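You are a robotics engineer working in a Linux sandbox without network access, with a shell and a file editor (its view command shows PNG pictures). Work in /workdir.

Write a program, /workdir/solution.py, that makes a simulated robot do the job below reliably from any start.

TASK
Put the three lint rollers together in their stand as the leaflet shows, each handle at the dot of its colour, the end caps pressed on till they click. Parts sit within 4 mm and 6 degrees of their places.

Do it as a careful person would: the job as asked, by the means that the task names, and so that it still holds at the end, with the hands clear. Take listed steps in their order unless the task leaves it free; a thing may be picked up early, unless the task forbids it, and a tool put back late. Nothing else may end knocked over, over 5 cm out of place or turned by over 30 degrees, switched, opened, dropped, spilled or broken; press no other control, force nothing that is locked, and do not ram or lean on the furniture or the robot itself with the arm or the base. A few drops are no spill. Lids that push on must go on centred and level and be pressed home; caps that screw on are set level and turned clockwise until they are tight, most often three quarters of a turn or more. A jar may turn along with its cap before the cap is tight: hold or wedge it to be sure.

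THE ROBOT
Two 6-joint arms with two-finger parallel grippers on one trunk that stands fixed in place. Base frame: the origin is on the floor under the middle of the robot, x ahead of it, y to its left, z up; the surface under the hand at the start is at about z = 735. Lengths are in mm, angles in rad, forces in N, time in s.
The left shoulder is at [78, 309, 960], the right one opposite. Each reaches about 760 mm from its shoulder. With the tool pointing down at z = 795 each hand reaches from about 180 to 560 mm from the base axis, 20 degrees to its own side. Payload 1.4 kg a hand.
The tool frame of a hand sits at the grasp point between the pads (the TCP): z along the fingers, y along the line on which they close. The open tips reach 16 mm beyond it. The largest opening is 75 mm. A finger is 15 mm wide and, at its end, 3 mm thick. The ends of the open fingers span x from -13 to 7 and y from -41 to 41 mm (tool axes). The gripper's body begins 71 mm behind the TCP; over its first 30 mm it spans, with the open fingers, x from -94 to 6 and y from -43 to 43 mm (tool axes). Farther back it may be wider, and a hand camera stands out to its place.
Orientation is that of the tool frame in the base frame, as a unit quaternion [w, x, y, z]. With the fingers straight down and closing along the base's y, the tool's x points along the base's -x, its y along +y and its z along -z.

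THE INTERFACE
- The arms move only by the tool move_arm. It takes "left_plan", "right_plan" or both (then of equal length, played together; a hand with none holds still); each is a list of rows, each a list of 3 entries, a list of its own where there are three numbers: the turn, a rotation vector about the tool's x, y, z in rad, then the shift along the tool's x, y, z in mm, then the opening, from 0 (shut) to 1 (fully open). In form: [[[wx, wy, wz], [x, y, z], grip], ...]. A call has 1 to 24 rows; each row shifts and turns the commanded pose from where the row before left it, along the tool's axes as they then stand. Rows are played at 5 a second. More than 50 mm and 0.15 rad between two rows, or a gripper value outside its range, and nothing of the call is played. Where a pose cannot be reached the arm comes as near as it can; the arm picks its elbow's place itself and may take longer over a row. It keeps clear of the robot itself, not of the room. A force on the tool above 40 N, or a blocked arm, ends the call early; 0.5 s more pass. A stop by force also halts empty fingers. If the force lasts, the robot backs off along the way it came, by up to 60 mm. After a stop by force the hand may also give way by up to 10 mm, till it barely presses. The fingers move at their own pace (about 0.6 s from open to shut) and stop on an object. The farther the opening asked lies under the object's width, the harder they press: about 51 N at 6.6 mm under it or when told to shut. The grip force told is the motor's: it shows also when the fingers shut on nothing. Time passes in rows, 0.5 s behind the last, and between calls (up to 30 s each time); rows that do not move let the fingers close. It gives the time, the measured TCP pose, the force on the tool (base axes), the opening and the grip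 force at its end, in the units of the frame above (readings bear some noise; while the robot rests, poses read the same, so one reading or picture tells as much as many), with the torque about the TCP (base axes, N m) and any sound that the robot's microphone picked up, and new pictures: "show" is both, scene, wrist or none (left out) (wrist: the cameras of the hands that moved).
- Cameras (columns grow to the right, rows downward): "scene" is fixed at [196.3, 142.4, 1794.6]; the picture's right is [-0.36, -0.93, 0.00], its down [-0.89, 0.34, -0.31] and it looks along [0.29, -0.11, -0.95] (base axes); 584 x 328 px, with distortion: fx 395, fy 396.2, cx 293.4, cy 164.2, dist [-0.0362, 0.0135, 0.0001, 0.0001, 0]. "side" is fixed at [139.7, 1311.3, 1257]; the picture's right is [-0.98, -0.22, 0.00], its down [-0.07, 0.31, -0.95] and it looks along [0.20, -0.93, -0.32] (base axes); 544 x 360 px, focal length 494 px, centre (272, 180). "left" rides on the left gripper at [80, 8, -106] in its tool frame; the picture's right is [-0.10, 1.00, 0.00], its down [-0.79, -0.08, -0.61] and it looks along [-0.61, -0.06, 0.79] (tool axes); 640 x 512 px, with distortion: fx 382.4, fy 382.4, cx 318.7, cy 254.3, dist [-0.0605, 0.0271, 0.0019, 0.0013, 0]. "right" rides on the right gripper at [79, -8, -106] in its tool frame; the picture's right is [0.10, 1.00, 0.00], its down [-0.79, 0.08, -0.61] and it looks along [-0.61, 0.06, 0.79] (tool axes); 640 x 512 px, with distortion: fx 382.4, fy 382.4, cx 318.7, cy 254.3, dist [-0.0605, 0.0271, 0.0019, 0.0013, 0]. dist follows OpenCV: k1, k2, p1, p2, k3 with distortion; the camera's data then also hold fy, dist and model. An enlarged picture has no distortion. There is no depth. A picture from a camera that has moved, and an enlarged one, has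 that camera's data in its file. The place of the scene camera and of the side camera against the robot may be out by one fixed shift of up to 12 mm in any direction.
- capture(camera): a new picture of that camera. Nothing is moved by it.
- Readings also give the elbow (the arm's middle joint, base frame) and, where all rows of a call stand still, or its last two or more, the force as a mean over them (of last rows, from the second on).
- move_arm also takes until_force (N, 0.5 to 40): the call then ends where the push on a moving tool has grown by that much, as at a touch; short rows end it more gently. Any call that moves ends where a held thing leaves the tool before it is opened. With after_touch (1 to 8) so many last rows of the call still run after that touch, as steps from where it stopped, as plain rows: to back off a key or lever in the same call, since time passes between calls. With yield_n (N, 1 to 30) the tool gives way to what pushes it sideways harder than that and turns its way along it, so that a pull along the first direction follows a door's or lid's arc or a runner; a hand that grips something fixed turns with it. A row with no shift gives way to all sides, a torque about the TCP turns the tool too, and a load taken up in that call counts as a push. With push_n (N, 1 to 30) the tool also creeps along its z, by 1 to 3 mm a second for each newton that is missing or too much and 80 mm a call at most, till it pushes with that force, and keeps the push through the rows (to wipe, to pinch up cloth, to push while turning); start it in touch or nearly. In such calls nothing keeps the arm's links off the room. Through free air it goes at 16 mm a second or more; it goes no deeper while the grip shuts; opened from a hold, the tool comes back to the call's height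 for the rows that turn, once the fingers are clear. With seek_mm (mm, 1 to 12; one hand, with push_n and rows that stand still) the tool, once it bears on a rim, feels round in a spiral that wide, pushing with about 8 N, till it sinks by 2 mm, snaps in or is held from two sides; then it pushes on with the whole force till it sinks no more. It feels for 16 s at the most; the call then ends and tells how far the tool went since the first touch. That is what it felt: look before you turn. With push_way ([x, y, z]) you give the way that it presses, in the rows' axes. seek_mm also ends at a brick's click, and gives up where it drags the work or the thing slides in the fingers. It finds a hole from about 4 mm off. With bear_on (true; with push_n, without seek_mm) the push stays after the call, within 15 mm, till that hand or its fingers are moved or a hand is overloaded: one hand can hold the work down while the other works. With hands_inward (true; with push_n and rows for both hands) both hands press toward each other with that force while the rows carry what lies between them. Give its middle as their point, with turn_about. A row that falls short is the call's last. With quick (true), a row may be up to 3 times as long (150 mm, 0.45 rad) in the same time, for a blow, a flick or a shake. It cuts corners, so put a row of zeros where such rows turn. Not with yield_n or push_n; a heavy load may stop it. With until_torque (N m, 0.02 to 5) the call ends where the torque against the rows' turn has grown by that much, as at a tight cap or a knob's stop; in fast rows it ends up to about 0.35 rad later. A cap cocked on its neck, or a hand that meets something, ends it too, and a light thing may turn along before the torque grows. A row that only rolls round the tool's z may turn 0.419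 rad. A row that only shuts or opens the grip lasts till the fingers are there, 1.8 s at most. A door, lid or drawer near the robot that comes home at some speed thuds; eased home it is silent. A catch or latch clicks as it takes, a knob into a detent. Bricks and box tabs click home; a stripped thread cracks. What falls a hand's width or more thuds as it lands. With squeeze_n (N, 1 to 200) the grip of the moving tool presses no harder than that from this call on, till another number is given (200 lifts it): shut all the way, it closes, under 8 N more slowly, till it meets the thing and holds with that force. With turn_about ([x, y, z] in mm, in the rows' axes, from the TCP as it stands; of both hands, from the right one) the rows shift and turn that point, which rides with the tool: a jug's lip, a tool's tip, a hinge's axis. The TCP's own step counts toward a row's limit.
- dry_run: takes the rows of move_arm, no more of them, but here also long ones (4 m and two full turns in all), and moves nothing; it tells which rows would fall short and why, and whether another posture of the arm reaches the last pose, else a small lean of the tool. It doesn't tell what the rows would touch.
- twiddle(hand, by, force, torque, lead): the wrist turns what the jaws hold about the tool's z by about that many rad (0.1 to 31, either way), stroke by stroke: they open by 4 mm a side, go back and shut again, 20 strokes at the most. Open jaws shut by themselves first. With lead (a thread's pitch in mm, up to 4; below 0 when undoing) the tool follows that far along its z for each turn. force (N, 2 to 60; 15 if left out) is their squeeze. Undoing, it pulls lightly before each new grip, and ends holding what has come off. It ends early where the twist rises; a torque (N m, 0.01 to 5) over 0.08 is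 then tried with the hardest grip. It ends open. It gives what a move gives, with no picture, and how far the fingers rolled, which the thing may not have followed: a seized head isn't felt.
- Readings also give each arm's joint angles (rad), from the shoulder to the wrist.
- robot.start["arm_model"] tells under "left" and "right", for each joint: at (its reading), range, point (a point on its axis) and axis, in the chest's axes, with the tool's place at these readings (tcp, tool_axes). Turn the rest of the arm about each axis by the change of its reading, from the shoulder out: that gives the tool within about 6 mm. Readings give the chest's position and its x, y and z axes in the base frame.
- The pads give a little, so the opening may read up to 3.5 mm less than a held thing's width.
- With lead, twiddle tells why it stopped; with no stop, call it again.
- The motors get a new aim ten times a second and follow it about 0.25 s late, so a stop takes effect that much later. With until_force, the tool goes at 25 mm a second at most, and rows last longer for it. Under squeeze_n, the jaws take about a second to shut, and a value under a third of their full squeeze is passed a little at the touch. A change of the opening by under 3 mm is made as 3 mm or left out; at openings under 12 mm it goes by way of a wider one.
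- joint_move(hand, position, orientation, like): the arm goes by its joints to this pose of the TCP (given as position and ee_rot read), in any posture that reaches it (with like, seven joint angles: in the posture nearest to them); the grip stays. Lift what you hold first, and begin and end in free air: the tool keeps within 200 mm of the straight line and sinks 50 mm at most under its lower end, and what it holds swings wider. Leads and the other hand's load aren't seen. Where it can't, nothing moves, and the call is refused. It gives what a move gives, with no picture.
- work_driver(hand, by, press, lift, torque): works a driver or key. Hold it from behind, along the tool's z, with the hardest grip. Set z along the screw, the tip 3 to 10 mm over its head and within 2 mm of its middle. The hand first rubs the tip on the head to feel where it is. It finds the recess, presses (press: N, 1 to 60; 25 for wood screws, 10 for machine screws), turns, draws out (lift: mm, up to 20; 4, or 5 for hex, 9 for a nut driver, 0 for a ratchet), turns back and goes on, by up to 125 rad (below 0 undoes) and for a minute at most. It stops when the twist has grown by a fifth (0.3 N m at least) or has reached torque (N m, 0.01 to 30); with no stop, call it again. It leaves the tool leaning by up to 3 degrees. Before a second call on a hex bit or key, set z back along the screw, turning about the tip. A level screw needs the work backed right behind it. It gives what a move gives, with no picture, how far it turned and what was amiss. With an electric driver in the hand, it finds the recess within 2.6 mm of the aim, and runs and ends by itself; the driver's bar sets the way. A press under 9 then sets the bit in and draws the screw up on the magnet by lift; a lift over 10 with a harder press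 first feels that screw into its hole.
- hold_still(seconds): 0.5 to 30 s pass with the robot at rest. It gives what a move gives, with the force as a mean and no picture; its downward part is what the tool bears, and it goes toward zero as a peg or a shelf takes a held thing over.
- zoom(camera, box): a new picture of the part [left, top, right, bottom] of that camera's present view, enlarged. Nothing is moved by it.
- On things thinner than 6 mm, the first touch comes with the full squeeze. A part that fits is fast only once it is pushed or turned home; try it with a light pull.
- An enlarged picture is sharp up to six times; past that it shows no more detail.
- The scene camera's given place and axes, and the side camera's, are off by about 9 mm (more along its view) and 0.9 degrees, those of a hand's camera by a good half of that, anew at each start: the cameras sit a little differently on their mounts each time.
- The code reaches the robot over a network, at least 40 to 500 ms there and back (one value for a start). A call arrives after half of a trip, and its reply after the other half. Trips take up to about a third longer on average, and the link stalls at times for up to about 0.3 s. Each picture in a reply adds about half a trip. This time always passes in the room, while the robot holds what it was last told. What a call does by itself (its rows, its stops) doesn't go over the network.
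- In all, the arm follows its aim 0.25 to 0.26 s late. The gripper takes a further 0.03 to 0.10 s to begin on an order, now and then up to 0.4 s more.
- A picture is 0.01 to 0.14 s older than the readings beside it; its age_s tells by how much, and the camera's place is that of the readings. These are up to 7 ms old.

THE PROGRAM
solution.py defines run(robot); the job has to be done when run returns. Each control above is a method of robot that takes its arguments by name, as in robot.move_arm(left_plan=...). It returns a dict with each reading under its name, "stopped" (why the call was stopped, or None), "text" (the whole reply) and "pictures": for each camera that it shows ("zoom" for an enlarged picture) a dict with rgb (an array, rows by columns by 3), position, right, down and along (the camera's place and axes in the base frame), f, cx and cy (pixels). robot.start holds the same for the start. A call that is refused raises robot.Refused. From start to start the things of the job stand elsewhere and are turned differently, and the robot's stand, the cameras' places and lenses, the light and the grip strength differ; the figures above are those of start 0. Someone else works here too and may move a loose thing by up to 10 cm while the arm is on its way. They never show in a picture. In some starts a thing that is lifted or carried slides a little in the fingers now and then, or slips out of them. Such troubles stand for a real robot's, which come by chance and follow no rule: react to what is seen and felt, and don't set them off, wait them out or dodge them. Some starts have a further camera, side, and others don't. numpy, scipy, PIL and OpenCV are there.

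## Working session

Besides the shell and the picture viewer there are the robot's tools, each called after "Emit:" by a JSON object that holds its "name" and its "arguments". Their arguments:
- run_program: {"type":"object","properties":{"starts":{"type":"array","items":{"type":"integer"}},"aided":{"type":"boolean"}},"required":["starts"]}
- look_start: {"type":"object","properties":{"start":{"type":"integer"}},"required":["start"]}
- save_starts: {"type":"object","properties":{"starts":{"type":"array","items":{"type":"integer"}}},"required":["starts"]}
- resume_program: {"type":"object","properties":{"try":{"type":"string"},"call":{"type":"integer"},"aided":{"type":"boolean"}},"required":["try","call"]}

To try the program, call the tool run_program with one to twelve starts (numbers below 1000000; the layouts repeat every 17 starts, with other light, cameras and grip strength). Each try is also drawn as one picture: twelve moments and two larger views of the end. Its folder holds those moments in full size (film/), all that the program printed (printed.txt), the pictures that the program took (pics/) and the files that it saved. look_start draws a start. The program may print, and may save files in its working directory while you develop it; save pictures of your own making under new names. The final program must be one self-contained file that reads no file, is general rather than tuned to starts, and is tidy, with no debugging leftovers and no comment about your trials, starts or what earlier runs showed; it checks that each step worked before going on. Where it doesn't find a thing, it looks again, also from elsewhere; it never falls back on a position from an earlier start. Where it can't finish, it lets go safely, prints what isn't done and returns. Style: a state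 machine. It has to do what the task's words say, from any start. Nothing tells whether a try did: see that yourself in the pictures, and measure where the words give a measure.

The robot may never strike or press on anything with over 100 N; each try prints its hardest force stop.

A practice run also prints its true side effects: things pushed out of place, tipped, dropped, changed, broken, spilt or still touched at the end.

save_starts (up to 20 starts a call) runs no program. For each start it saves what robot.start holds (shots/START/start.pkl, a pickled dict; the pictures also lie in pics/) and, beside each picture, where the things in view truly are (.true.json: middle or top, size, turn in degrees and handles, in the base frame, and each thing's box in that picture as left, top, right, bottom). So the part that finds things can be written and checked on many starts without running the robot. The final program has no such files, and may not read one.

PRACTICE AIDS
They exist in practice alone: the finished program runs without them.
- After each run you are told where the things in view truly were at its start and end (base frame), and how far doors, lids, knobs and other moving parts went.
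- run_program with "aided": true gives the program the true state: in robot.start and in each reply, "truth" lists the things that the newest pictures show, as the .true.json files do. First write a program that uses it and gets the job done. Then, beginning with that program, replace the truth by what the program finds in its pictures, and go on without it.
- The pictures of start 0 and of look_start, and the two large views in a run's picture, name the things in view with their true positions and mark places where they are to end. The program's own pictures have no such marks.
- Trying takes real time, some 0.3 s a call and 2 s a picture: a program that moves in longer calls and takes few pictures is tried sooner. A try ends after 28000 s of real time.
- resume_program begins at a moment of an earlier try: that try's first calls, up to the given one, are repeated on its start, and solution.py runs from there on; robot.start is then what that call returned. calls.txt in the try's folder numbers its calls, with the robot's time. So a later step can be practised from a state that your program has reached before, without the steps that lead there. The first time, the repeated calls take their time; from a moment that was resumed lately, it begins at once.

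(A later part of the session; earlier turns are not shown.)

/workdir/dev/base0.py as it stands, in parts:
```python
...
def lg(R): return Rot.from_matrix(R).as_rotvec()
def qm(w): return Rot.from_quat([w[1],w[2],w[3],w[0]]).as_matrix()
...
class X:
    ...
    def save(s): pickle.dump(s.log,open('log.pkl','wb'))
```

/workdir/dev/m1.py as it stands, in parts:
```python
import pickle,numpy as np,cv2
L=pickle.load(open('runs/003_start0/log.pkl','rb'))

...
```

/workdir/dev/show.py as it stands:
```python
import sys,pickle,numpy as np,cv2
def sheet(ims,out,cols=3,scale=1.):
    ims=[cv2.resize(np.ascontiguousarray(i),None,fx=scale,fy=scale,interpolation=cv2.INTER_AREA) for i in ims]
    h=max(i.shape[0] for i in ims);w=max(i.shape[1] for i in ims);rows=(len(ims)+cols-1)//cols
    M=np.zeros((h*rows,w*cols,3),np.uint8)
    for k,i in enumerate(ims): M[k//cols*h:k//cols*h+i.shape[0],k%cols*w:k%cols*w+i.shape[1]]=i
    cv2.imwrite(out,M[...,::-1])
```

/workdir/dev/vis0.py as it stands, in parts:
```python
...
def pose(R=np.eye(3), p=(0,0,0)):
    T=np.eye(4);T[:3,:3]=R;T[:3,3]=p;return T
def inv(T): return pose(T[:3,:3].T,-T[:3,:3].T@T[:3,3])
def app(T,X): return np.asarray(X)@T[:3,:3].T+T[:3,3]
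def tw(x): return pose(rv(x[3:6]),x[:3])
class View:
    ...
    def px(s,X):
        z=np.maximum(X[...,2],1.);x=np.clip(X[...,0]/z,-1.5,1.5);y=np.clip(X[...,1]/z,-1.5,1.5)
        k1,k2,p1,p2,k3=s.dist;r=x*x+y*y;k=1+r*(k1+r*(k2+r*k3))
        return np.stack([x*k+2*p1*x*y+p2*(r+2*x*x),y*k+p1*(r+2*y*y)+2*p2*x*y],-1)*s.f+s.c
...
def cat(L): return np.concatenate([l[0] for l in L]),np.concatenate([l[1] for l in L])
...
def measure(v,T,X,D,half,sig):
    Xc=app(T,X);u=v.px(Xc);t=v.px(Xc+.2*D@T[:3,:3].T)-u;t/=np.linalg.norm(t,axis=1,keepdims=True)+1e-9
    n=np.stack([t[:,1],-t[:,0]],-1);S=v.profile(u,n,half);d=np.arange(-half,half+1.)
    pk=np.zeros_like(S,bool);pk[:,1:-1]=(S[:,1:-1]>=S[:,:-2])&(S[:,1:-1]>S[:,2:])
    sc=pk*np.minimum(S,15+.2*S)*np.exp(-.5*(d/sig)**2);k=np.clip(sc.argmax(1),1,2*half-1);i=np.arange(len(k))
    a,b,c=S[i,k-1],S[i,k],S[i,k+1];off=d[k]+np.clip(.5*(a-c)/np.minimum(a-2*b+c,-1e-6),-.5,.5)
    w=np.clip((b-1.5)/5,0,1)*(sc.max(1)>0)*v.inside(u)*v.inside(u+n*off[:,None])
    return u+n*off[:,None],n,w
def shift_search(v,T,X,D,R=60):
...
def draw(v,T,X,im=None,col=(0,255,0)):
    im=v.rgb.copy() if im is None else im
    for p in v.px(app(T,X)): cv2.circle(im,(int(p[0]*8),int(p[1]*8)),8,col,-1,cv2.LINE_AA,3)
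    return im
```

View /workdir/tmp/m.png

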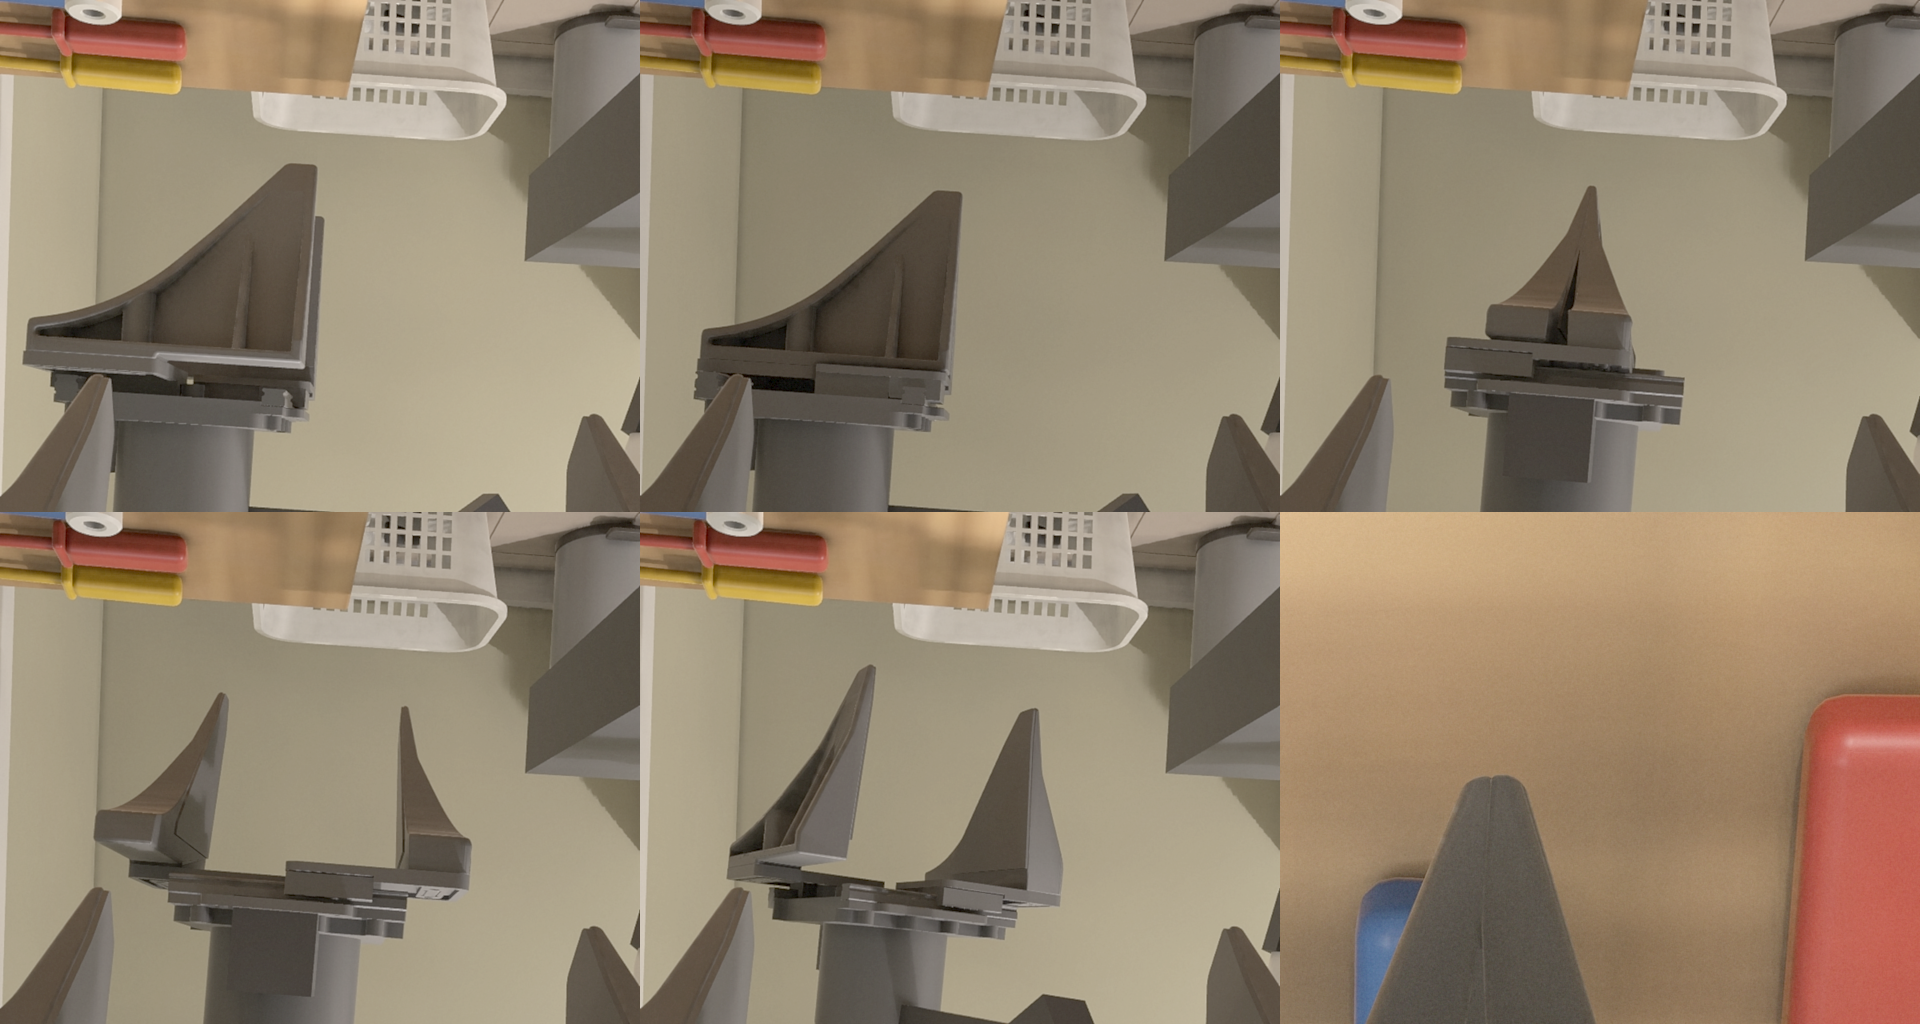

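```bash
cd /workdir; cat dev/base0.py dev/kin0.py dev/vis0.py dev/show.py - > dev/ffit.py <<'EOF'
from scipy.optimize import least_squares
L=[l for l in pickle.load(open('runs/005_start2/log.pkl','rb')) if l['tag']=='own']
def nominal(h,st,v): return inv(v.T)@pose(qm(st[h+'_ee_rot']),st[h+'_position'])
Z=np.array([14.,7,0,-8,-16,-24])
def model(p,op):
    # p: inner edge x at Z(2: a,b), inner y tilt, outer thickness at Z (6), x tilt, tip x, gap
    E=[]
    for s in(-1,1):
        y=op/2+p[11]
        f=lambda x,yy,z:np.array([x,s*(y+yy),z])
        def sg(a,b,n):
            d=b-a;return a+d*((np.arange(n)+.5)/n)[:,None],np.tile(d/np.linalg.norm(d),(n,1))
        E.append(sg(f(p[0]+p[1]*13,p[2]*0,13),f(p[0]+p[1]*-12,p[2],-12),14))
        for i in range(5): E.append(sg(f(6,p[3+i],Z[i]),f(6,p[4+i],Z[i+1]),4))
        E.append(sg(f(p[10],.4,16),f(p[10],1.2,16),3))
    return cat(E)
p=np.array([-17,.85,0,2,3.6,5.5,8,11,15,0,5,0.])
V=[View(l['pic']) for l in L];N=[nominal(l['cam'],l['state'],v) for l,v in zip(L,V)];OP=[l['state'][l['cam']+'_opening'] for l in L]
print(OP)
m={'left':np.zeros(6),'right':np.zeros(6)}
for h,i in(('left',0),('right',1)):
    X,D=model(p,OP[i]);sh=shift_search(V[i],N[i],X,D,50);m[h][:2]=sh*135/V[i].f[0];print(sh)
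p0=p.copy()
keep=[i for i in range(len(L)) if OP[i]>30]
for half,sig in[(20,10),(14,6),(10,4),(6,3),(4,2),(4,2)]:
    M={i:measure(V[i],tw(m[L[i]['cam']])@N[i],*model(p,OP[i]),half,sig) for i in keep}
    def f(x):
        mm={'left':x[12:18],'right':x[18:]}
        return np.concatenate([M[i][2]*((V[i].px(app(tw(mm[L[i]['cam']])@N[i],model(x[:12],OP[i])[0]))-M[i][0])*M[i][1]).sum(1) for i in keep]+[(x[:12]-p0)*np.r_[[.05]*11,1],x[12:]*np.tile([.1,.1,.1,100,100,100],2)])
    r=least_squares(f,np.r_[p,m['left'],m['right']],loss='cauchy',f_scale=sig/4,x_scale='jac');p=r.x[:12];m={'left':r.x[12:18],'right':r.x[18:]}
    print(p,m['left']*[1,1,1,57,57,57],m['right']*[1,1,1,57,57,57],np.median(np.abs(r.fun)))
sheet([draw(V[i],tw(m[L[i]['cam']])@N[i],model(p,OP[i])[0],(255*(V[i].rgb/255.)**.6).astype(np.uint8)) for i in(0,1,4,5,6,8)],'tmp/m.png')
np.save('tmp/finger.npy',p)
A=[]
for s in range(17):
    st=pickle.load(open(f'shots/{s}/start.pkl','rb'))
    for h in('left','right'):
        v=View(st['pictures'][h]);Nn=nominal(h,st,v);X,D=model(p,st[h+'_opening']);x=np.zeros(6);x[:2]=shift_search(v,Nn,X,D,30)*135/v.f[0]
        for half,sig in[(12,7),(10,5),(8,4),(6,3),(4,2),(3,1.5)]:
            mm,n,w=measure(v,tw(x)@Nn,X,D,half,sig)
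            r=least_squares(lambda x:np.r_[w*((v.px(app(tw(x)@Nn,X))-mm)*n).sum(1),x*[.1,.1,.1,60,60,60]],x,loss='cauchy',f_scale=sig/4,x_scale='jac');x=r.x
        d=inv(Nn)@tw(x)@Nn;A.append(np.r_[d[:3,3],np.degrees(lg(d[:3,:3])),np.mean(np.abs(r.fun[:-6])<.5)])
A=np.array(A);print(A[:8]);print(A.mean(0),A.std(0),A[:,-1].min())
EOF
python3 dev/ffit.py
```

```text
[74.6, 75.0, 56.6, 56.0, 37.6, 38.0, 18.6, 19.0, 0.0, 0.0]
[-24   0]
[-3 36]
[-18.19   0.9    0.76   3.19   4.63   5.96   7.26   9.58  13.22   0.     4.89  -0.1 ] [-4.27  1.75 -1.83  0.33  0.04  0.42] [-0.01  6.81  7.73  0.06  0.44 -0.27] 0.46696172791393253
[-19.05   0.91   0.83   3.36   4.57   5.81   7.06   9.44  13.01   0.     5.36  -0.09] [-4.33  0.24 -2.48 -0.45  0.06  0.49] [ 1.93  6.74  7.12 -0.04 -0.29 -0.14] 0.2861100151591369
[-19.23   0.91   0.88   3.4    4.62   5.87   7.14   9.56  13.14   0.     5.53  -0.11] [-4.29  0.42 -2.66 -0.43  0.05  0.5 ] [ 1.9   6.99  6.92  0.01 -0.27 -0.14] 0.2534262474001772
[-19.46   0.9    0.86   3.42   4.64   5.89   7.18   9.66  13.23  -0.     5.69  -0.09] [-4.28  0.59 -2.87 -0.42  0.04  0.51] [ 1.89  7.21  6.74  0.04 -0.27 -0.14] 0.25797718169599804
[-19.81   0.9    0.92   3.49   4.72   5.95   7.27   9.85  13.4   -0.     5.93  -0.1 ] [-4.26  0.87 -3.14 -0.4   0.04  0.52] [ 1.84  7.49  6.52  0.07 -0.25 -0.14] 0.24311964242885023
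[-20.28   0.91   0.99   3.6    4.82   6.05   7.37  10.07  13.62   0.     6.26  -0.11] [-4.27  1.1  -3.55 -0.43  0.04  0.53] [ 1.79  7.77  6.16  0.07 -0.23 -0.15] 0.23255369304176493
[[ 4.33  3.44  0.59  2.07  1.69  1.75  0.76]
 [ 1.28  5.78 -9.1   3.02  1.81  2.01  0.84]
 [ 6.36  4.68  3.75 -0.48  0.3  -0.43  0.89]
 [ 1.1  -3.74  3.39  0.96  0.31 -1.6   0.78]
 [ 1.15 -4.58 -3.87 -0.44 -0.4   0.26  0.92]
 [-9.35  2.   -0.26  0.29 -0.01  0.13  0.95]
 [-1.14  0.74  0.21  0.03 -0.54  0.1   0.93]
 [ 4.   -0.49 -5.24  0.05  0.01 -0.18  0.95]]
[ 0.53  0.71 -0.96 -0.01  0.01  0.05  0.92] [4.11 3.02 4.13 1.05 0.85 0.69 0.06] 0.7567567567567568
```

View /workdir/tmp/m.png

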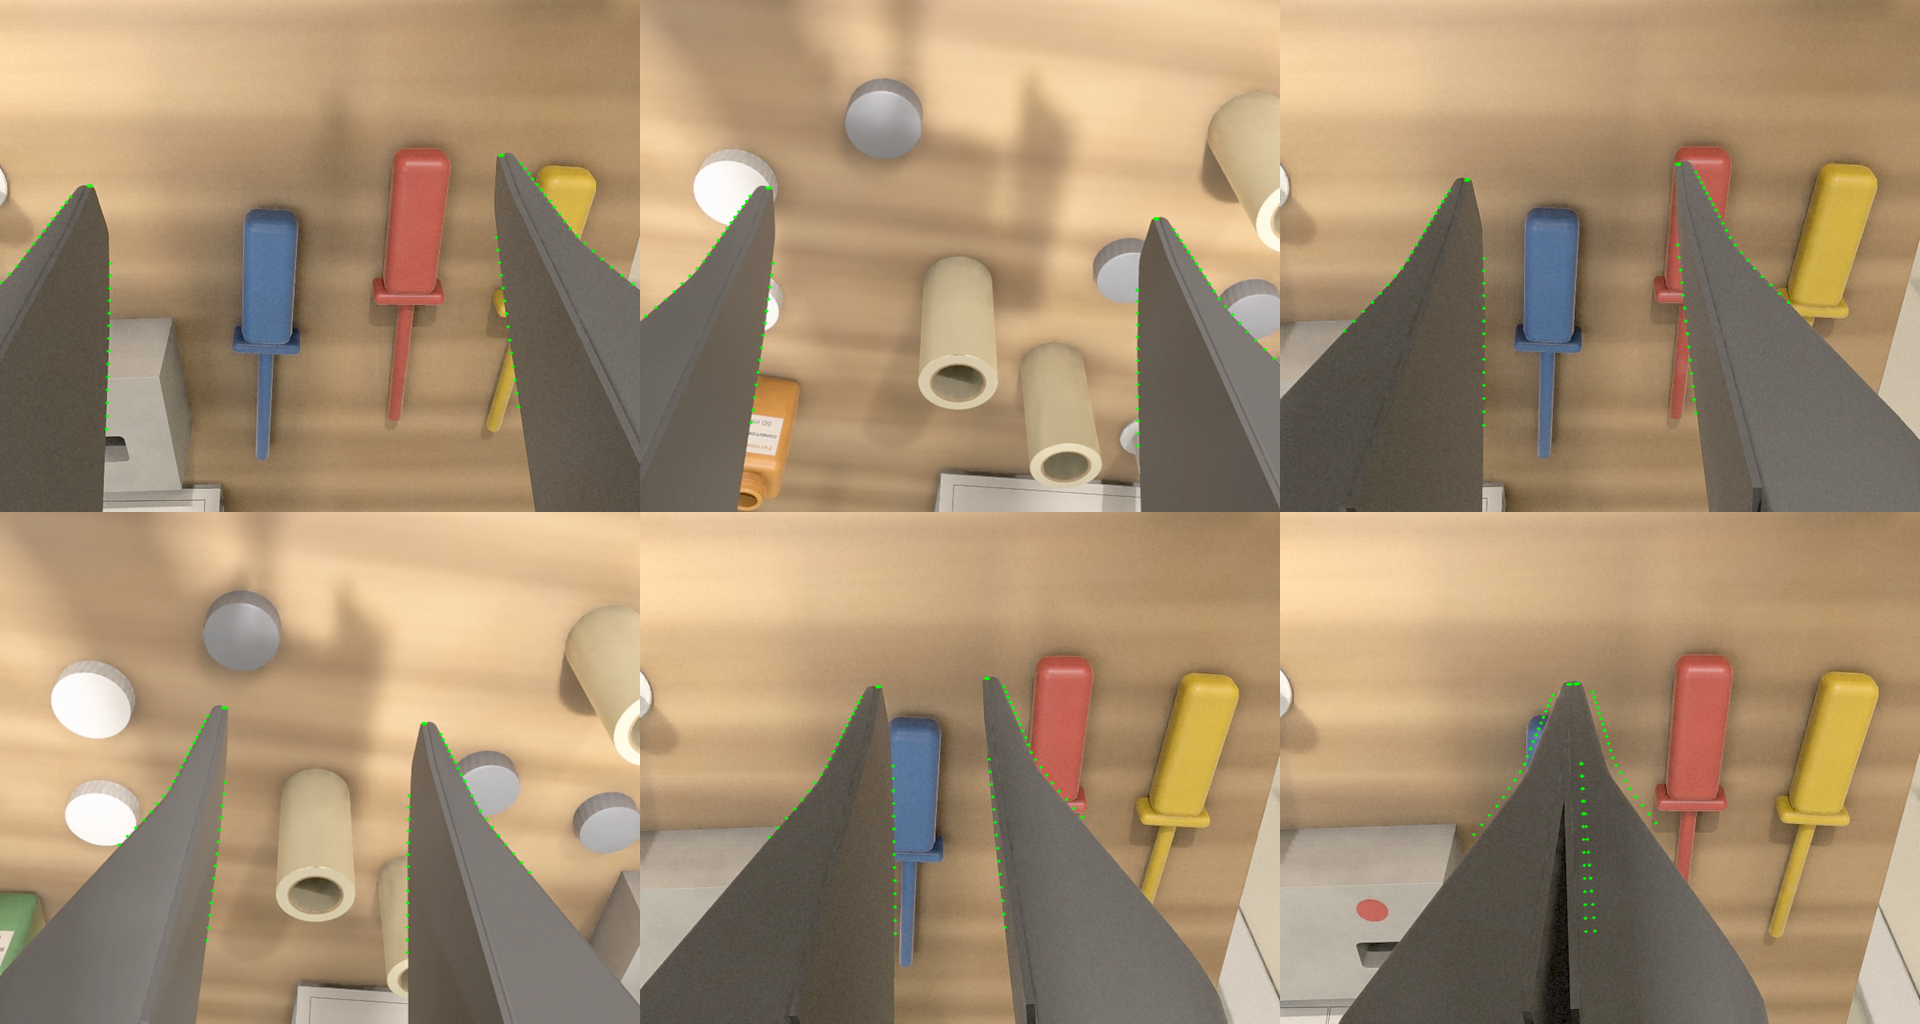

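```bash
cd /workdir; python3 - <<'EOF'
s=open('dev/ffit.py').read()
s=s.replace("f(6,p[3+i],Z[i]),f(6,p[4+i],Z[i+1])","f(6+p[9]*Z[i],p[3+i],Z[i]),f(6+p[9]*Z[i+1],p[4+i],Z[i+1])")
s=s.replace("f(p[10],.4,16),f(p[10],1.2,16)","f(6,.4,p[10]),f(6,1.2,p[10])").replace("15,0,5,0.])","15,0,16,0.])")
s=s.replace("keep=[i for i in range(len(L)) if OP[i]>30]","keep=range(len(L))\ninner=np.tile(np.arange(37)<14,2)")
s=s.replace("    def f(x):\n","    for i in keep:\n        if OP[i]<15: M[i][2][inner]=0\n    def f(x):\n")
s=s.replace("np.r_[[.05]*11,1]","np.r_[[.05]*10,10,10]").replace("(4,2),(4,2)]:","(4,2),(4,2),(4,2),(4,2)]:").replace("x_scale='jac');p=","x_scale='jac',max_nfev=50);p=")
s=s.replace("print(A[:8]);","print(np.median(A,0));").replace("x*[.1,.1,.1,60,60,60]","x*[.1,.1,.1,200,200,200]")
open('dev/ffit.py','w').write(s)
EOF
python3 dev/ffit.py
```

```text
[74.6, 75.0, 56.6, 56.0, 37.6, 38.0, 18.6, 19.0, 0.0, 0.0]
[-24  -1]
[-3 38]
[-22.67   0.83   0.37   2.45   4.1    5.47   7.17   9.7   13.98   0.02  15.99  -0.05] [-3.77  1.54 -6.14 -0.26 -0.19  0.32] [-0.26  6.74  3.25 -0.38  0.58 -0.02] 0.7961797136988431
[-20.57   0.87   1.04   3.54   4.64   5.8    6.94   9.47  12.58  -0.03  16.06  -0.26] [-4.17  2.65 -4.56  0.31 -0.02  0.41] [ 1.34  9.04  5.18  0.74 -0.04 -0.14] 0.45303556898257996
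[-20.36   0.88   0.93   3.53   4.72   5.9    7.15   9.71  13.2   -0.02  16.03  -0.21] [-4.36  2.61 -4.44  0.21  0.06  0.37] [ 1.5   9.01  5.36  0.64 -0.1  -0.11] 0.39493576447947065
[-20.03   0.86   0.97   3.69   4.87   6.06   7.31   9.99  13.48  -0.04  16.02  -0.22] [-4.24  5.08 -4.3   1.2   0.    0.33] [ 1.39 11.51  5.57  1.65 -0.05 -0.03] 0.30938673583134235
[-19.68   0.82   1.01   3.86   5.07   6.26   7.58  10.47  13.99  -0.06  16.    -0.25] [-4.    9.34 -4.24  2.92 -0.1   0.25] [ 1.23 15.89  5.65  3.4   0.02  0.08] 0.2007811369377122
[-19.53   0.78   0.98   3.93   5.15   6.37   7.71  10.8   14.25  -0.09  16.01  -0.24] [-3.69 12.7  -4.17  4.28 -0.23  0.19] [ 1.07 19.44  5.69  4.84  0.08  0.17] 0.19450372801711452
[-19.52   0.74   0.91   3.99   5.19   6.39   7.75  10.93  14.31  -0.11  16.01  -0.21] [-3.46 15.53 -4.15  5.44 -0.33  0.13] [ 0.81 22.22  5.72  5.97  0.19  0.23] 0.18864782381781037
[-19.44   0.73   0.89   3.99   5.21   6.42   7.82  11.05  14.44  -0.12  16.01  -0.2 ] [-3.33 16.82 -4.03  5.98 -0.38  0.12] [ 0.74 23.58  5.82  6.53  0.22  0.27] 0.18047397198673595
[-0.04  0.98 -1.47  0.    6.13  0.12  0.95]
[ 0.42  0.67 -1.45 -0.11  5.86  0.07  0.92] [3.8  3.35 4.39 0.96 1.23 0.83 0.09] 0.6216216216216216
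```

View /workdir/tmp/m.png

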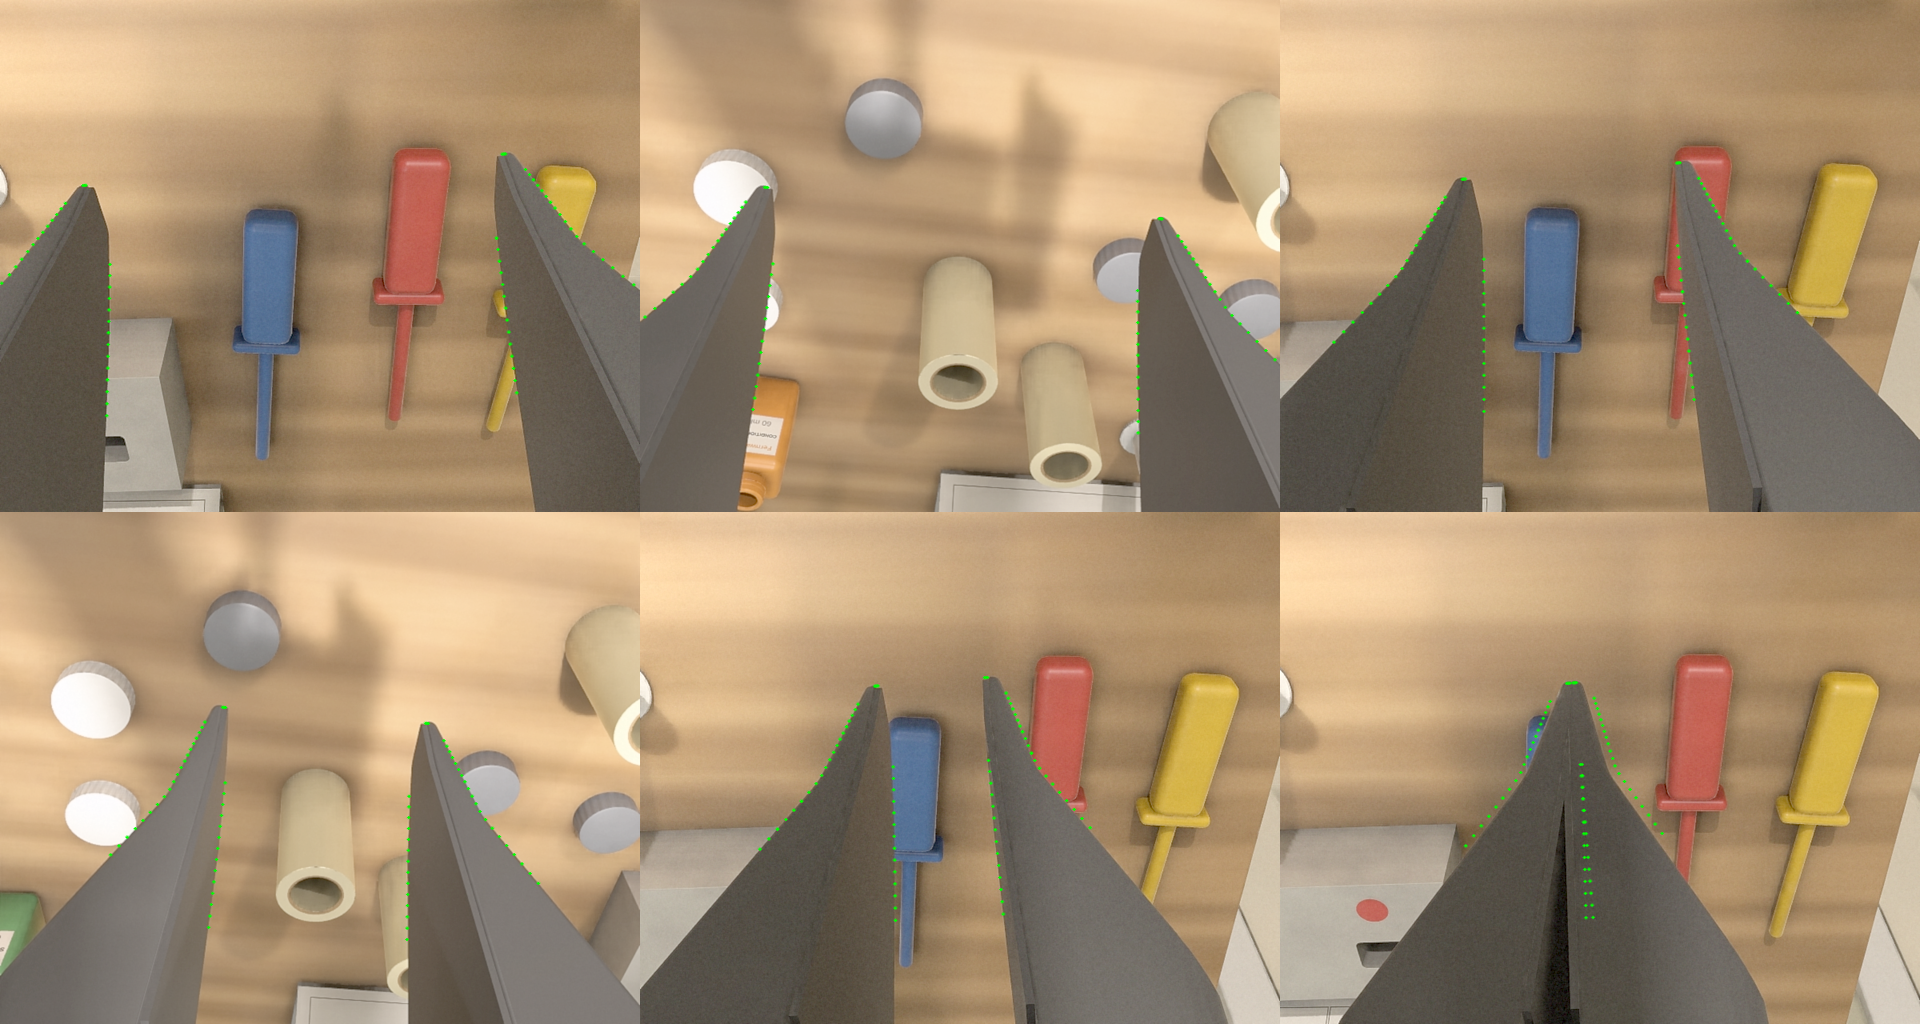

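```bash
cd /workdir; mkdir -p src; cat > src/a_head.py <<'EOF'
"""Puts three lint rollers together in their stand: handles, spools, refills, end caps.

Every part is found and followed by fitting its known shape to the edges in the pictures.
One Kalman filter holds the places of the parts and the errors of the arms and cameras.
Lengths are in mm; poses are 4 x 4 matrices; a twist is (shift, rotation vector).
"""
import itertools

import cv2
import numpy as np
from scipy.spatial import ConvexHull
from scipy.spatial.transform import Rotation

TABLE = 735.0
HANDS = ("left", "right")
UP = np.array([0.0, 0.0, 1.0])
DOWN = np.diag([-1.0, 1.0, -1.0])
DEG = np.pi / 180
RNG = np.random.default_rng(0)


# ---------------------------------------------------------------- geometry

def rot(vector):
    return cv2.Rodrigues(np.asarray(vector, float))[0]


def rotvec(matrix):
    return Rotation.from_matrix(matrix).as_rotvec()


def pose(R=np.eye(3), p=(0, 0, 0)):
    T = np.eye(4)
    T[:3, :3], T[:3, 3] = R, p
    return T


def shift(x=0.0, y=0.0, z=0.0):
    return pose(p=(x, y, z))


def twist(d):
    return pose(rot(d[3:]), d[:3])


def untwist(T):
    return np.r_[T[:3, 3], rotvec(T[:3, :3])]


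def inv(T):
    return pose(T[:3, :3].T, -T[:3, :3].T @ T[:3, 3])


def apply(T, X):
    return np.asarray(X, float) @ T[:3, :3].T + T[:3, 3]


def adjoint(T):
    R = T[:3, :3]
    return np.block([[R, np.cross(T[:3, 3], R.T).T], [np.zeros((3, 3)), R]])


def unit(v):
    return v / (np.linalg.norm(v, axis=-1, keepdims=True) + 1e-12)


def angle_between(a, b):
    return np.arccos(np.clip(unit(a) @ unit(b), -1, 1))


def turn_onto(a, b):
    """The shortest rotation that takes direction a to direction b."""
    return rot(unit(np.cross(a, b)) * angle_between(a, b))


def heading(v):
    return np.arctan2(v[1], v[0])


def tool_axes(yaw, pitch):
    """Jaws closing level; the fingers lean from straight down by pitch toward the heading yaw."""
    return rot(yaw * UP) @ rot([0, -pitch, 0]) @ DOWN


def spread(mm, degrees):
    """Covariance of a twist from its standard deviations."""
    return np.diag(np.r_[np.broadcast_to(mm, 3), np.broadcast_to(degrees, 3) * DEG] ** 2)

EOF
cat > src/b_shapes.py <<'EOF'

# ---------------------------------------------------------------- shapes

class Solid:
    """A convex piece."""

    def __init__(self, points):
        hull = ConvexHull(points)
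        self.points = np.asarray(points, float)[hull.vertices]
        self.planes = hull.equations[np.unique(hull.equations.round(4), axis=0, return_index=True)[1]]
        self.centre = self.points.mean(0)
        self.radius = np.linalg.norm(self.points - self.centre, axis=1).max()

    def distance(self, X):
        return (X @ self.planes[:, :3].T + self.planes[:, 3]).max(-1)

    def hides(self, X, eye, margin):
        """Which points the piece, grown by margin, hides from the eye."""
        hidden = np.zeros(len(X), bool)
        near = np.linalg.norm(np.cross(unit(X - eye), self.centre - eye), axis=1) < self.radius + abs(margin)
        if near.any():
            a = X[near] @ self.planes[:, :3].T + self.planes[:, 3] - margin
            b = self.planes[:, :3] @ eye + self.planes[:, 3] - margin
            t = a / (a - b + 1e-12)
            enter = np.where(a > 0, t, 0).max(1)
            leave = np.where(b > 0, t, 1).min(1)
            hidden[near] = (enter < leave) & ~((a > 0) & (b > 0)).any(1)
        return hidden

    def outline(self, eye, step):
        """Points and directions along the silhouette."""
        rays = (self.points - eye) @ turn_onto(UP, self.centre - eye + 1e-3)
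        flat = (1000 * rays[:, :2] / np.maximum(rays[:, 2:], 1)).astype(np.float32)
        corners = self.points[cv2.convexHull(flat, returnPoints=False)[:, 0]]
        return polyline(np.vstack([corners, corners[:1]]), step)


class Shape:
    """Convex pieces, and further edges (rims, marks) that lie on them."""

    def __init__(self, solids, marks=(), step=2.5):
        self.solids = [Solid(points) for points in solids]
        self.marks, self.step = list(marks), step
        self.points = np.vstack([solid.points for solid in self.solids])

    def edges(self, eye):
        lines = [solid.outline(eye, self.step) for solid in self.solids] + self.marks
        X, D = (np.vstack(column) for column in zip(*lines))
        seen = ~self.hides(X, eye, -0.15)
        return X[seen], D[seen]

    def hides(self, X, eye, margin):
        return np.any([solid.hides(X, eye, margin) for solid in self.solids], 0)

    def distance(self, X):
        return np.min([solid.distance(X) for solid in self.solids], 0)


def polyline(corners, step):
    corners = np.asarray(corners, float)
    legs = np.diff(corners, axis=0)
    run = np.r_[0, np.cumsum(np.linalg.norm(legs, axis=1))]
    count = max(2, int(run[-1] / step))
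    at = (np.arange(count) + 0.5) * run[-1] / count
    leg = np.searchsorted(run, at) - 1
    return corners[leg] + unit(legs[leg]) * (at - run[leg])[:, None], unit(legs[leg])


def circle(radius, z, count=40, x=0.0, y=0.0):
    a = np.arange(count) * 2 * np.pi / count
    return np.column_stack([x + radius * np.cos(a), y + radius * np.sin(a), np.full(count, float(z))])


def rim(radius, z, count=24, x=0.0, y=0.0):
    return circle(radius, z, count, x, y), np.cross(UP, circle(1, 0, count))


def lathe(*profile):
    return np.vstack([circle(radius, z) for radius, z in profile])


def box(x, y, z):
    return np.array(list(itertools.product(x, y, z)), float)


def rounded_box(half_x, half_y, low, high, radius):
    ball = np.vstack([circle(radius * np.cos(a), radius * np.sin(a), 16) for a in np.linspace(-1, 1, 9) * np.pi / 2])
    core = box((radius - half_x, half_x - radius), (radius - half_y, half_y - radius), (low + radius, high - radius))
    return (core[:, None] + ball).reshape(-1, 3)


def rectangle(x, y, z, half_x, half_y, gap, step):
    """The four sides of a level rectangle, less a gap at each corner."""
    sides = []
    for s in (-1, 1):
        sides.append(polyline([(x - half_x + gap, y + s * half_y, z), (x + half_x - gap, y + s * half_y, z)], step))
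        sides.append(polyline([(x + s * half_x, y - half_y + gap, z), (x + s * half_x, y + half_y - gap, z)], step))
    return sides


# Each part's frame lies in the middle of its underside as it stands in the finished roller.
STAND_TOP, SOCKET_XS, SOCKET_Y, DOT_Y = 46.0, (-72.0, 0.0, 72.0), 8.0, -24.7
HANDLE_LENGTH, COLLAR_TOP = 170.0, 86.0
SPOOL_HEIGHT, FLANGE_TOP, REFILL_HEIGHT, CAP_HEIGHT = 79.0, 3.0, 75.0, 13.0


def stand_shape():
    marks = rectangle(0, 0, STAND_TOP, 110, 42.1, 1, 8)
    for x in SOCKET_XS:
        marks += rectangle(x, SOCKET_Y, STAND_TOP, 13.7, 9.7, 3, 3) + [rim(7.8, STAND_TOP, 20, x, DOT_Y)]
    return Shape([box((-110, 110), (-42.1, 42.1), (0, STAND_TOP))], marks, 12)


def handle_shape(hx=13, hy=9, r=4, c0=80, c1=86, cr=2.5, rod=4, ch=.8, cy=9):
    return Shape([rounded_box(hx, hy, 0, c0 + r, r), rounded_box(18, cy, c0, c1, cr),
                  lathe((rod, c1 - 1), (rod, HANDLE_LENGTH - ch), (rod - ch, HANDLE_LENGTH))])


def spool_shape(fl=3, r=11.5, ch=1.2, b=4.8, R=19):
    return Shape([lathe((R, 0), (R, fl)), lathe((r, fl - 1), (r, SPOOL_HEIGHT - ch), (r - ch, SPOOL_HEIGHT))],
                 [rim(b, SPOOL_HEIGHT, 16)])


def refill_shape(R=19, b=12.3, ch=.3):
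    return Shape([lathe((R - ch, 0), (R, ch), (R, REFILL_HEIGHT - ch), (R - ch, REFILL_HEIGHT))],
                 [rim(R - ch, REFILL_HEIGHT, 32), rim(b, REFILL_HEIGHT)])


def cap_shape(R=18, h=13, ch=.3):
    return Shape([lathe((R - ch, 0), (R, ch), (R, h - ch), (R - ch, h))], [rim(R - ch, h, 32)])


SHAPES = {"stand": stand_shape(), "handle": handle_shape(), "spool": spool_shape(),
          "refill": refill_shape(), "cap": cap_shape()}


def finger_shape(opening):
    """Both fingers with their slides, in the tool frame."""
    solids = []
    for s in (-1, 1):
        def section(z, far, thick):
            return box((far, 6), s * (opening / 2 + np.array([0, thick])), [z])
        solids += [np.vstack([section(16, -5, 3), section(-10, -28.5, 7.8)]),
                   np.vstack([section(-10, -28.5, 7.8), section(-33, -50, 19)]),
                   np.vstack([section(-33, -50, 19), section(-46, -94, 27), section(-54, -94, 27)])]
    return Shape(solids + [box((-94, 6), (-43, 43), (-101, -54))])


def finger_edges(opening):
    """The edges of the open fingers that the hand's own camera sees against the background."""
    lines = []
    for s in (-1, 1):
        for corners, step in (([(-7.8, -0.1, 13), (-30.3, 0.8, -12)], 2.4), ([(5.7, 0.3, 16), (5.7, 1.1, 16)], 0.2),
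                              ([(6, 3.3, 14), (6, 5.8, 0), (6, 7.1, -8), (6, 9.6, -16), (6, 13.1, -24)], 2.0)):
            lines.append(polyline((np.array(corners) + (0, opening / 2, 0)) * (1, s, 1), step))
    return tuple(np.vstack(column) for column in zip(*lines))

EOF
cat > src/c_vision.py <<'EOF'

# ---------------------------------------------------------------- pictures

class View:
    """A picture with its lens. Points are given in the camera's frame."""

    def __init__(self, picture):
        self.rgb = picture["rgb"]
        self.size = np.array(self.rgb.shape[1::-1])
        self.f = np.array([picture["f"], picture.get("fy", picture["f"])], float)
        self.centre = np.array([picture["cx"], picture["cy"]], float)
        self.dist = np.array(picture.get("dist", np.zeros(5)), float)
        self.smooth = cv2.GaussianBlur(self.rgb.astype(np.float32), (0, 0), 0.8)
        self.fields = {}

    def pixels(self, X):
        x, y = np.moveaxis(np.clip(X[..., :2] / np.maximum(X[..., 2:], 1), -1.5, 1.5), -1, 0)
        k1, k2, p1, p2, k3 = self.dist
        r = x * x + y * y
        k = 1 + r * (k1 + r * (k2 + r * k3))
        bent = [x * k + 2 * p1 * x * y + p2 * (r + 2 * x * x), y * k + p1 * (r + 2 * y * y) + 2 * p2 * x * y]
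        return np.stack(bent, -1) * self.f + self.centre

    def shows(self, u, margin=4):
        return ((u > margin) & (u < self.size - 1 - margin)).all(-1)

    def colours(self, u):
        return sample(self.smooth, u)

    def project(self, T, X, D):
        """Pixels and normals of edge points at pose T, and how the pixels move with a twist of T."""
        u = self.pixels(apply(T, X))
        along = unit(self.pixels(apply(T, X + 0.1 * D)) - u)
        steps = np.diag([1e-2] * 3 + [1e-4] * 3)
        J = np.stack([(self.pixels(apply(T @ twist(d), X)) - u) / d.sum() for d in steps], -1)
        return u, along[:, ::-1] * (1, -1), J

    def find_edges(self, u, normal, reach):
        """Offsets along the normals to the likeliest edges within reach, and weights for their contrast."""
        half = int(2 * reach + 2)
        d = np.arange(-half, half + 1.0)
        line = u[:, None] + normal[:, None] * np.r_[-half - 1, d, half + 1][:, None]
        across = 1.5 * normal[:, None, ::-1] * (1, -1)
        colour = sum(self.colours(line + k * across) for k in (-1, 0, 1)) / 3
        slope = np.linalg.norm(colour[:, 2:] - colour[:, :-2], axis=-1) / 2
        peak = np.zeros(slope.shape, bool)
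        peak[:, 1:-1] = (slope[:, 1:-1] >= slope[:, :-2]) & (slope[:, 1:-1] > slope[:, 2:])
        merit = peak * np.minimum(slope, 10 + 0.2 * slope) * np.exp(-0.5 * (d / reach) ** 2)
        k = np.clip(merit.argmax(1), 1, 2 * half - 1)
        a, b, c = (slope[np.arange(len(k)), k + i] for i in (-1, 0, 1))
        offset = d[k] + np.clip(0.5 * (a - c) / np.minimum(a - 2 * b + c, -1e-6), -0.5, 0.5)
        return offset, np.clip((b - 1.5) / 3, 0, 1) * (merit.max(1) > 0)

    def field(self, blur):
        if blur not in self.fields:
            self.fields[blur] = edge_field(self.smooth, blur)
        return self.fields[blur]


def sample(image, u):
    grid = u.reshape(len(u), -1, 2).astype(np.float32)
    values = cv2.remap(image, grid, None, cv2.INTER_LINEAR, borderMode=cv2.BORDER_REPLICATE)
    return values.reshape(u.shape[:-1] + image.shape[2:])


def edge_field(image, blur):
    """The direction of the edges as (cos, sin) of twice its angle, with a length that saturates at one."""
    gx, gy = cv2.Sobel(image, -1, 1, 0) / 8, cv2.Sobel(image, -1, 0, 1) / 8
    field = np.dstack([(gx * gx - gy * gy).sum(-1), 2 * (gx * gy).sum(-1)])
    strength = (gx * gx + gy * gy).sum(-1, keepdims=True)
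    return cv2.GaussianBlur(field / (strength + 36), (0, 0), blur)


def double_angle(normal):
    return np.column_stack([normal[:, 0] ** 2 - normal[:, 1] ** 2, 2 * normal[:, 0] * normal[:, 1]])


class Fit:
    """A pose in the camera's frame as the edges give it, starting from a guess with a covariance."""

    def __init__(self, view, edges, guess, cov):
        self.view, self.edges, self.guess, self.cov = view, edges, guess, cov
        self.T, self.count, self.share, self.surprise = guess, 0, 0.0, 0.0
        X, D = edges(guess)
        self.expected = len(X)
        if len(X) < 12:
            return
        u, normal, J = view.project(guess, X, D)
        doubt = np.sqrt(np.einsum("nij,jk,nik->n", J, cov, J).mean())
        starts = self.search(u, normal, J, doubt) if doubt > 2.5 else [np.zeros(6)]
        results = [self.refine(guess @ twist(start), 4.0 if doubt > 1.5 else 2.0) for start in starts]
        self.T, self.count, self.share, self.surprise, self.info, self.pull = max(
            results, key=lambda result: result[2] - 0.004 * result[3])

    def search(self, u, normal, J, doubt):
        """A few distinct twists at which the edges of the picture run like those of the shape."""
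        keep = RNG.permutation(len(u))[:100]
        u, J, wanted = u[keep], J[keep], double_angle(normal[keep])
        root = np.linalg.cholesky(self.cov + 1e-12 * np.eye(6))
        moves = (J @ root).reshape(-1, 6).T

        def merit(z, blur):
            found = sample(self.view.field(blur), u + (z @ moves).reshape(len(z), -1, 2))
            return (found * wanted).sum(-1).mean(1) * blur - 0.004 * (z * z).sum(1)

        z = 1.4 * RNG.standard_normal((int(np.clip(30 * doubt ** 2, 500, 24000)), 6))
        z = z[np.argsort(-merit(z, 3))[:40]]
        for size, blur in ((4, 3), (2.5, 3), (2, 1.5), (1, 1.5)):
            tries = z[:, None] + RNG.standard_normal((len(z), 30, 6)) * min(size / doubt, 0.7)
            merits = merit(tries.reshape(-1, 6), blur).reshape(len(z), -1)
            z = tries[np.arange(len(z)), merits.argmax(1)][np.argsort(-merits.max(1))]
        chosen = []
        for candidate in z:
            if len(chosen) < 3 and all(((candidate - other) @ moves).std() > 3 for other in chosen):
                chosen.append(candidate)
        return [root @ candidate for candidate in chosen]

    def refine(self, T, reach):
        prior = np.linalg.inv(self.cov + 1e-12 * np.eye(6))
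        for reach in (reach, reach, 2.0, 1.5, 1.2, 1.2):
            X, D = self.edges(T)
            if len(X) < 12:
                return T, 0, 0.0, 0.0, None, None
            u, normal, J = self.view.project(T, X, D)
            offset, contrast = self.view.find_edges(u, normal, reach)
            A = np.einsum("ni,nij->nj", normal, J)
            moved, step = untwist(inv(self.guess) @ T), np.zeros(6)
            worth = min(1.0, 30 / len(X)) / 0.35 ** 2    # neighbouring points share their errors
            for _ in range(5):
                weight = worth * contrast / (1 + ((offset - A @ step) / (0.4 * reach)) ** 2) ** 2
                info = A.T @ (A * weight[:, None])
                step = np.linalg.solve(info + prior, A.T @ (weight * offset) - prior @ moved)
            T = T @ twist(step)
        rest = offset - A @ step
        good = (np.abs(rest) < 0.9) & (contrast > 0.3)
        moved = untwist(inv(self.guess) @ T)
        return T, good.sum(), good.mean(), moved @ prior @ moved, info, A.T @ (weight * rest) + info @ moved

EOF
cat > dev/tools.py <<'EOF'
import pickle,sys,json,glob,os,time
np.set_printoptions(precision=2,suppress=True,linewidth=200)
def sheet(ims,out='tmp/m.png',cols=3,scale=1.):
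    ims=[cv2.resize(np.ascontiguousarray(i),None,fx=scale,fy=scale,interpolation=cv2.INTER_AREA) for i in ims]
    h=max(i.shape[0] for i in ims);w=max(i.shape[1] for i in ims);rows=(len(ims)+cols-1)//cols
    M=np.zeros((h*rows,w*cols,3),np.uint8)
    for k,i in enumerate(ims): M[k//cols*h:k//cols*h+i.shape[0],k%cols*w:k%cols*w+i.shape[1]]=i
    cv2.imwrite(out,M[...,::-1])
def draw(v,T,X,im=None,col=(0,255,0),k=1,r=8):
    im=cv2.resize(v.rgb,None,fx=k,fy=k,interpolation=cv2.INTER_CUBIC) if im is None else im
    for p in (v.pixels(apply(T,X))+.5)*k-.5: cv2.circle(im,(int(p[0]*8),int(p[1]*8)),r,col,-1,cv2.LINE_AA,3)
    return im
def cam_pose(p):
    U,_,V=np.linalg.svd(np.array([p['right'],p['down'],p['along']]).T);return pose(U@V,p['position'])
KINDS={'roller stand':'stand','roller spool':'spool','sticky refill':'refill','roller end cap':'cap'}
def true_pose(t):
    k=KINDS.get(t['name'],'handle' if 'roller handle' in t['name'] else None)
    if k is None: return None,None
    R=rot(t['yaw']*DEG*UP)
    if k=='handle': R=R@rot([-np.pi/2,0,0]); return k,pose(R,t['centre'])@shift(z=-85)
    return k,pose(R,[*t['centre'][:2],735])
EOF
cat src/a_head.py src/b_shapes.py src/c_vision.py dev/tools.py - > tmp/t.py <<'EOF'
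L=pickle.load(open('runs/003_start0/log.pkl','rb'));truth=L[0]['truth']+L[16]['truth']
want=[(5,'spool',403),(6,'spool',403),(17,'spool',485),(17,'refill',397),(16,'cap',356),(5,'cap',428),(7,'handle',489),(3,'handle',515),(19,'handle',511),(18,'spool',403),(18,'cap',356),(8,'handle',489)]
ims=[];out=[]
for i,kind,x in want:
    v=View(L[i]['pic']);t=[t for t in truth if t['centre'][0]==x and true_pose(t)[0]==kind][0];To=true_pose(t)[1];Tc=cam_pose(L[i]['pic'])
    G=inv(Tc)@To;A=adjoint(inv(G));cov=A@spread(6,2 if L[i]['cam']!='side' else .6)@A.T+spread(2,2)
    def edges(T):
        X,D=SHAPES[kind].edges(inv(T)[:3,3]);ok=v.shows(v.pixels(apply(T,X)));return X[ok],D[ok]
    t0=time.time();f=Fit(v,edges,G,cov);print(i,kind,f.count,f.share,f.surprise,time.time()-t0)
    X=edges(f.T)[0];u=v.pixels(apply(f.T,X));k=min(6,460/(np.ptp(u,axis=0).max()+20));im=draw(v,f.T,X,k=k);c=((u.min(0)+u.max(0))/2*k).astype(int)
    ims.append(np.pad(im,((240,240),(240,240),(0,0)))[c[1]:c[1]+480,c[0]:c[0]+480]);out.append((i,kind,f.T))
sheet(ims,cols=4);pickle.dump(out,open('tmp/fits.pkl','wb'))
EOF
python3 tmp/t.py
```

```text
5 spool 117 0.9069767441860465 7.056982834693306 0.32835841178894043
6 spool 81 0.7941176470588235 7.521094947301193 0.18883872032165527
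17 spool 96 0.732824427480916 7.294238599168679 0.179457426071167
17 refill 114 0.7549668874172185 7.775598482124491 0.16553068161010742
16 cap 77 0.8850574712643678 5.087924465677873 0.13686800003051758
5 cap 75 0.8620689655172413 3.991956765194743 0.13211464881896973
7 handle 123 0.8913043478260869 7.6015935188315815 0.18610334396362305
3 handle 155 0.8757062146892656 3.760533367764556 0.12172889709472656
19 handle 114 0.6514285714285715 1.1945735007371139 0.14630126953125
18 spool 102 0.7846153846153846 1.6135496979810056 0.12925004959106445
18 cap 86 0.9885057471264368 2.118016249300566 0.10098791122436523
8 handle 69 0.9078947368421053 7.4904117340643355 0.17441177368164062
```

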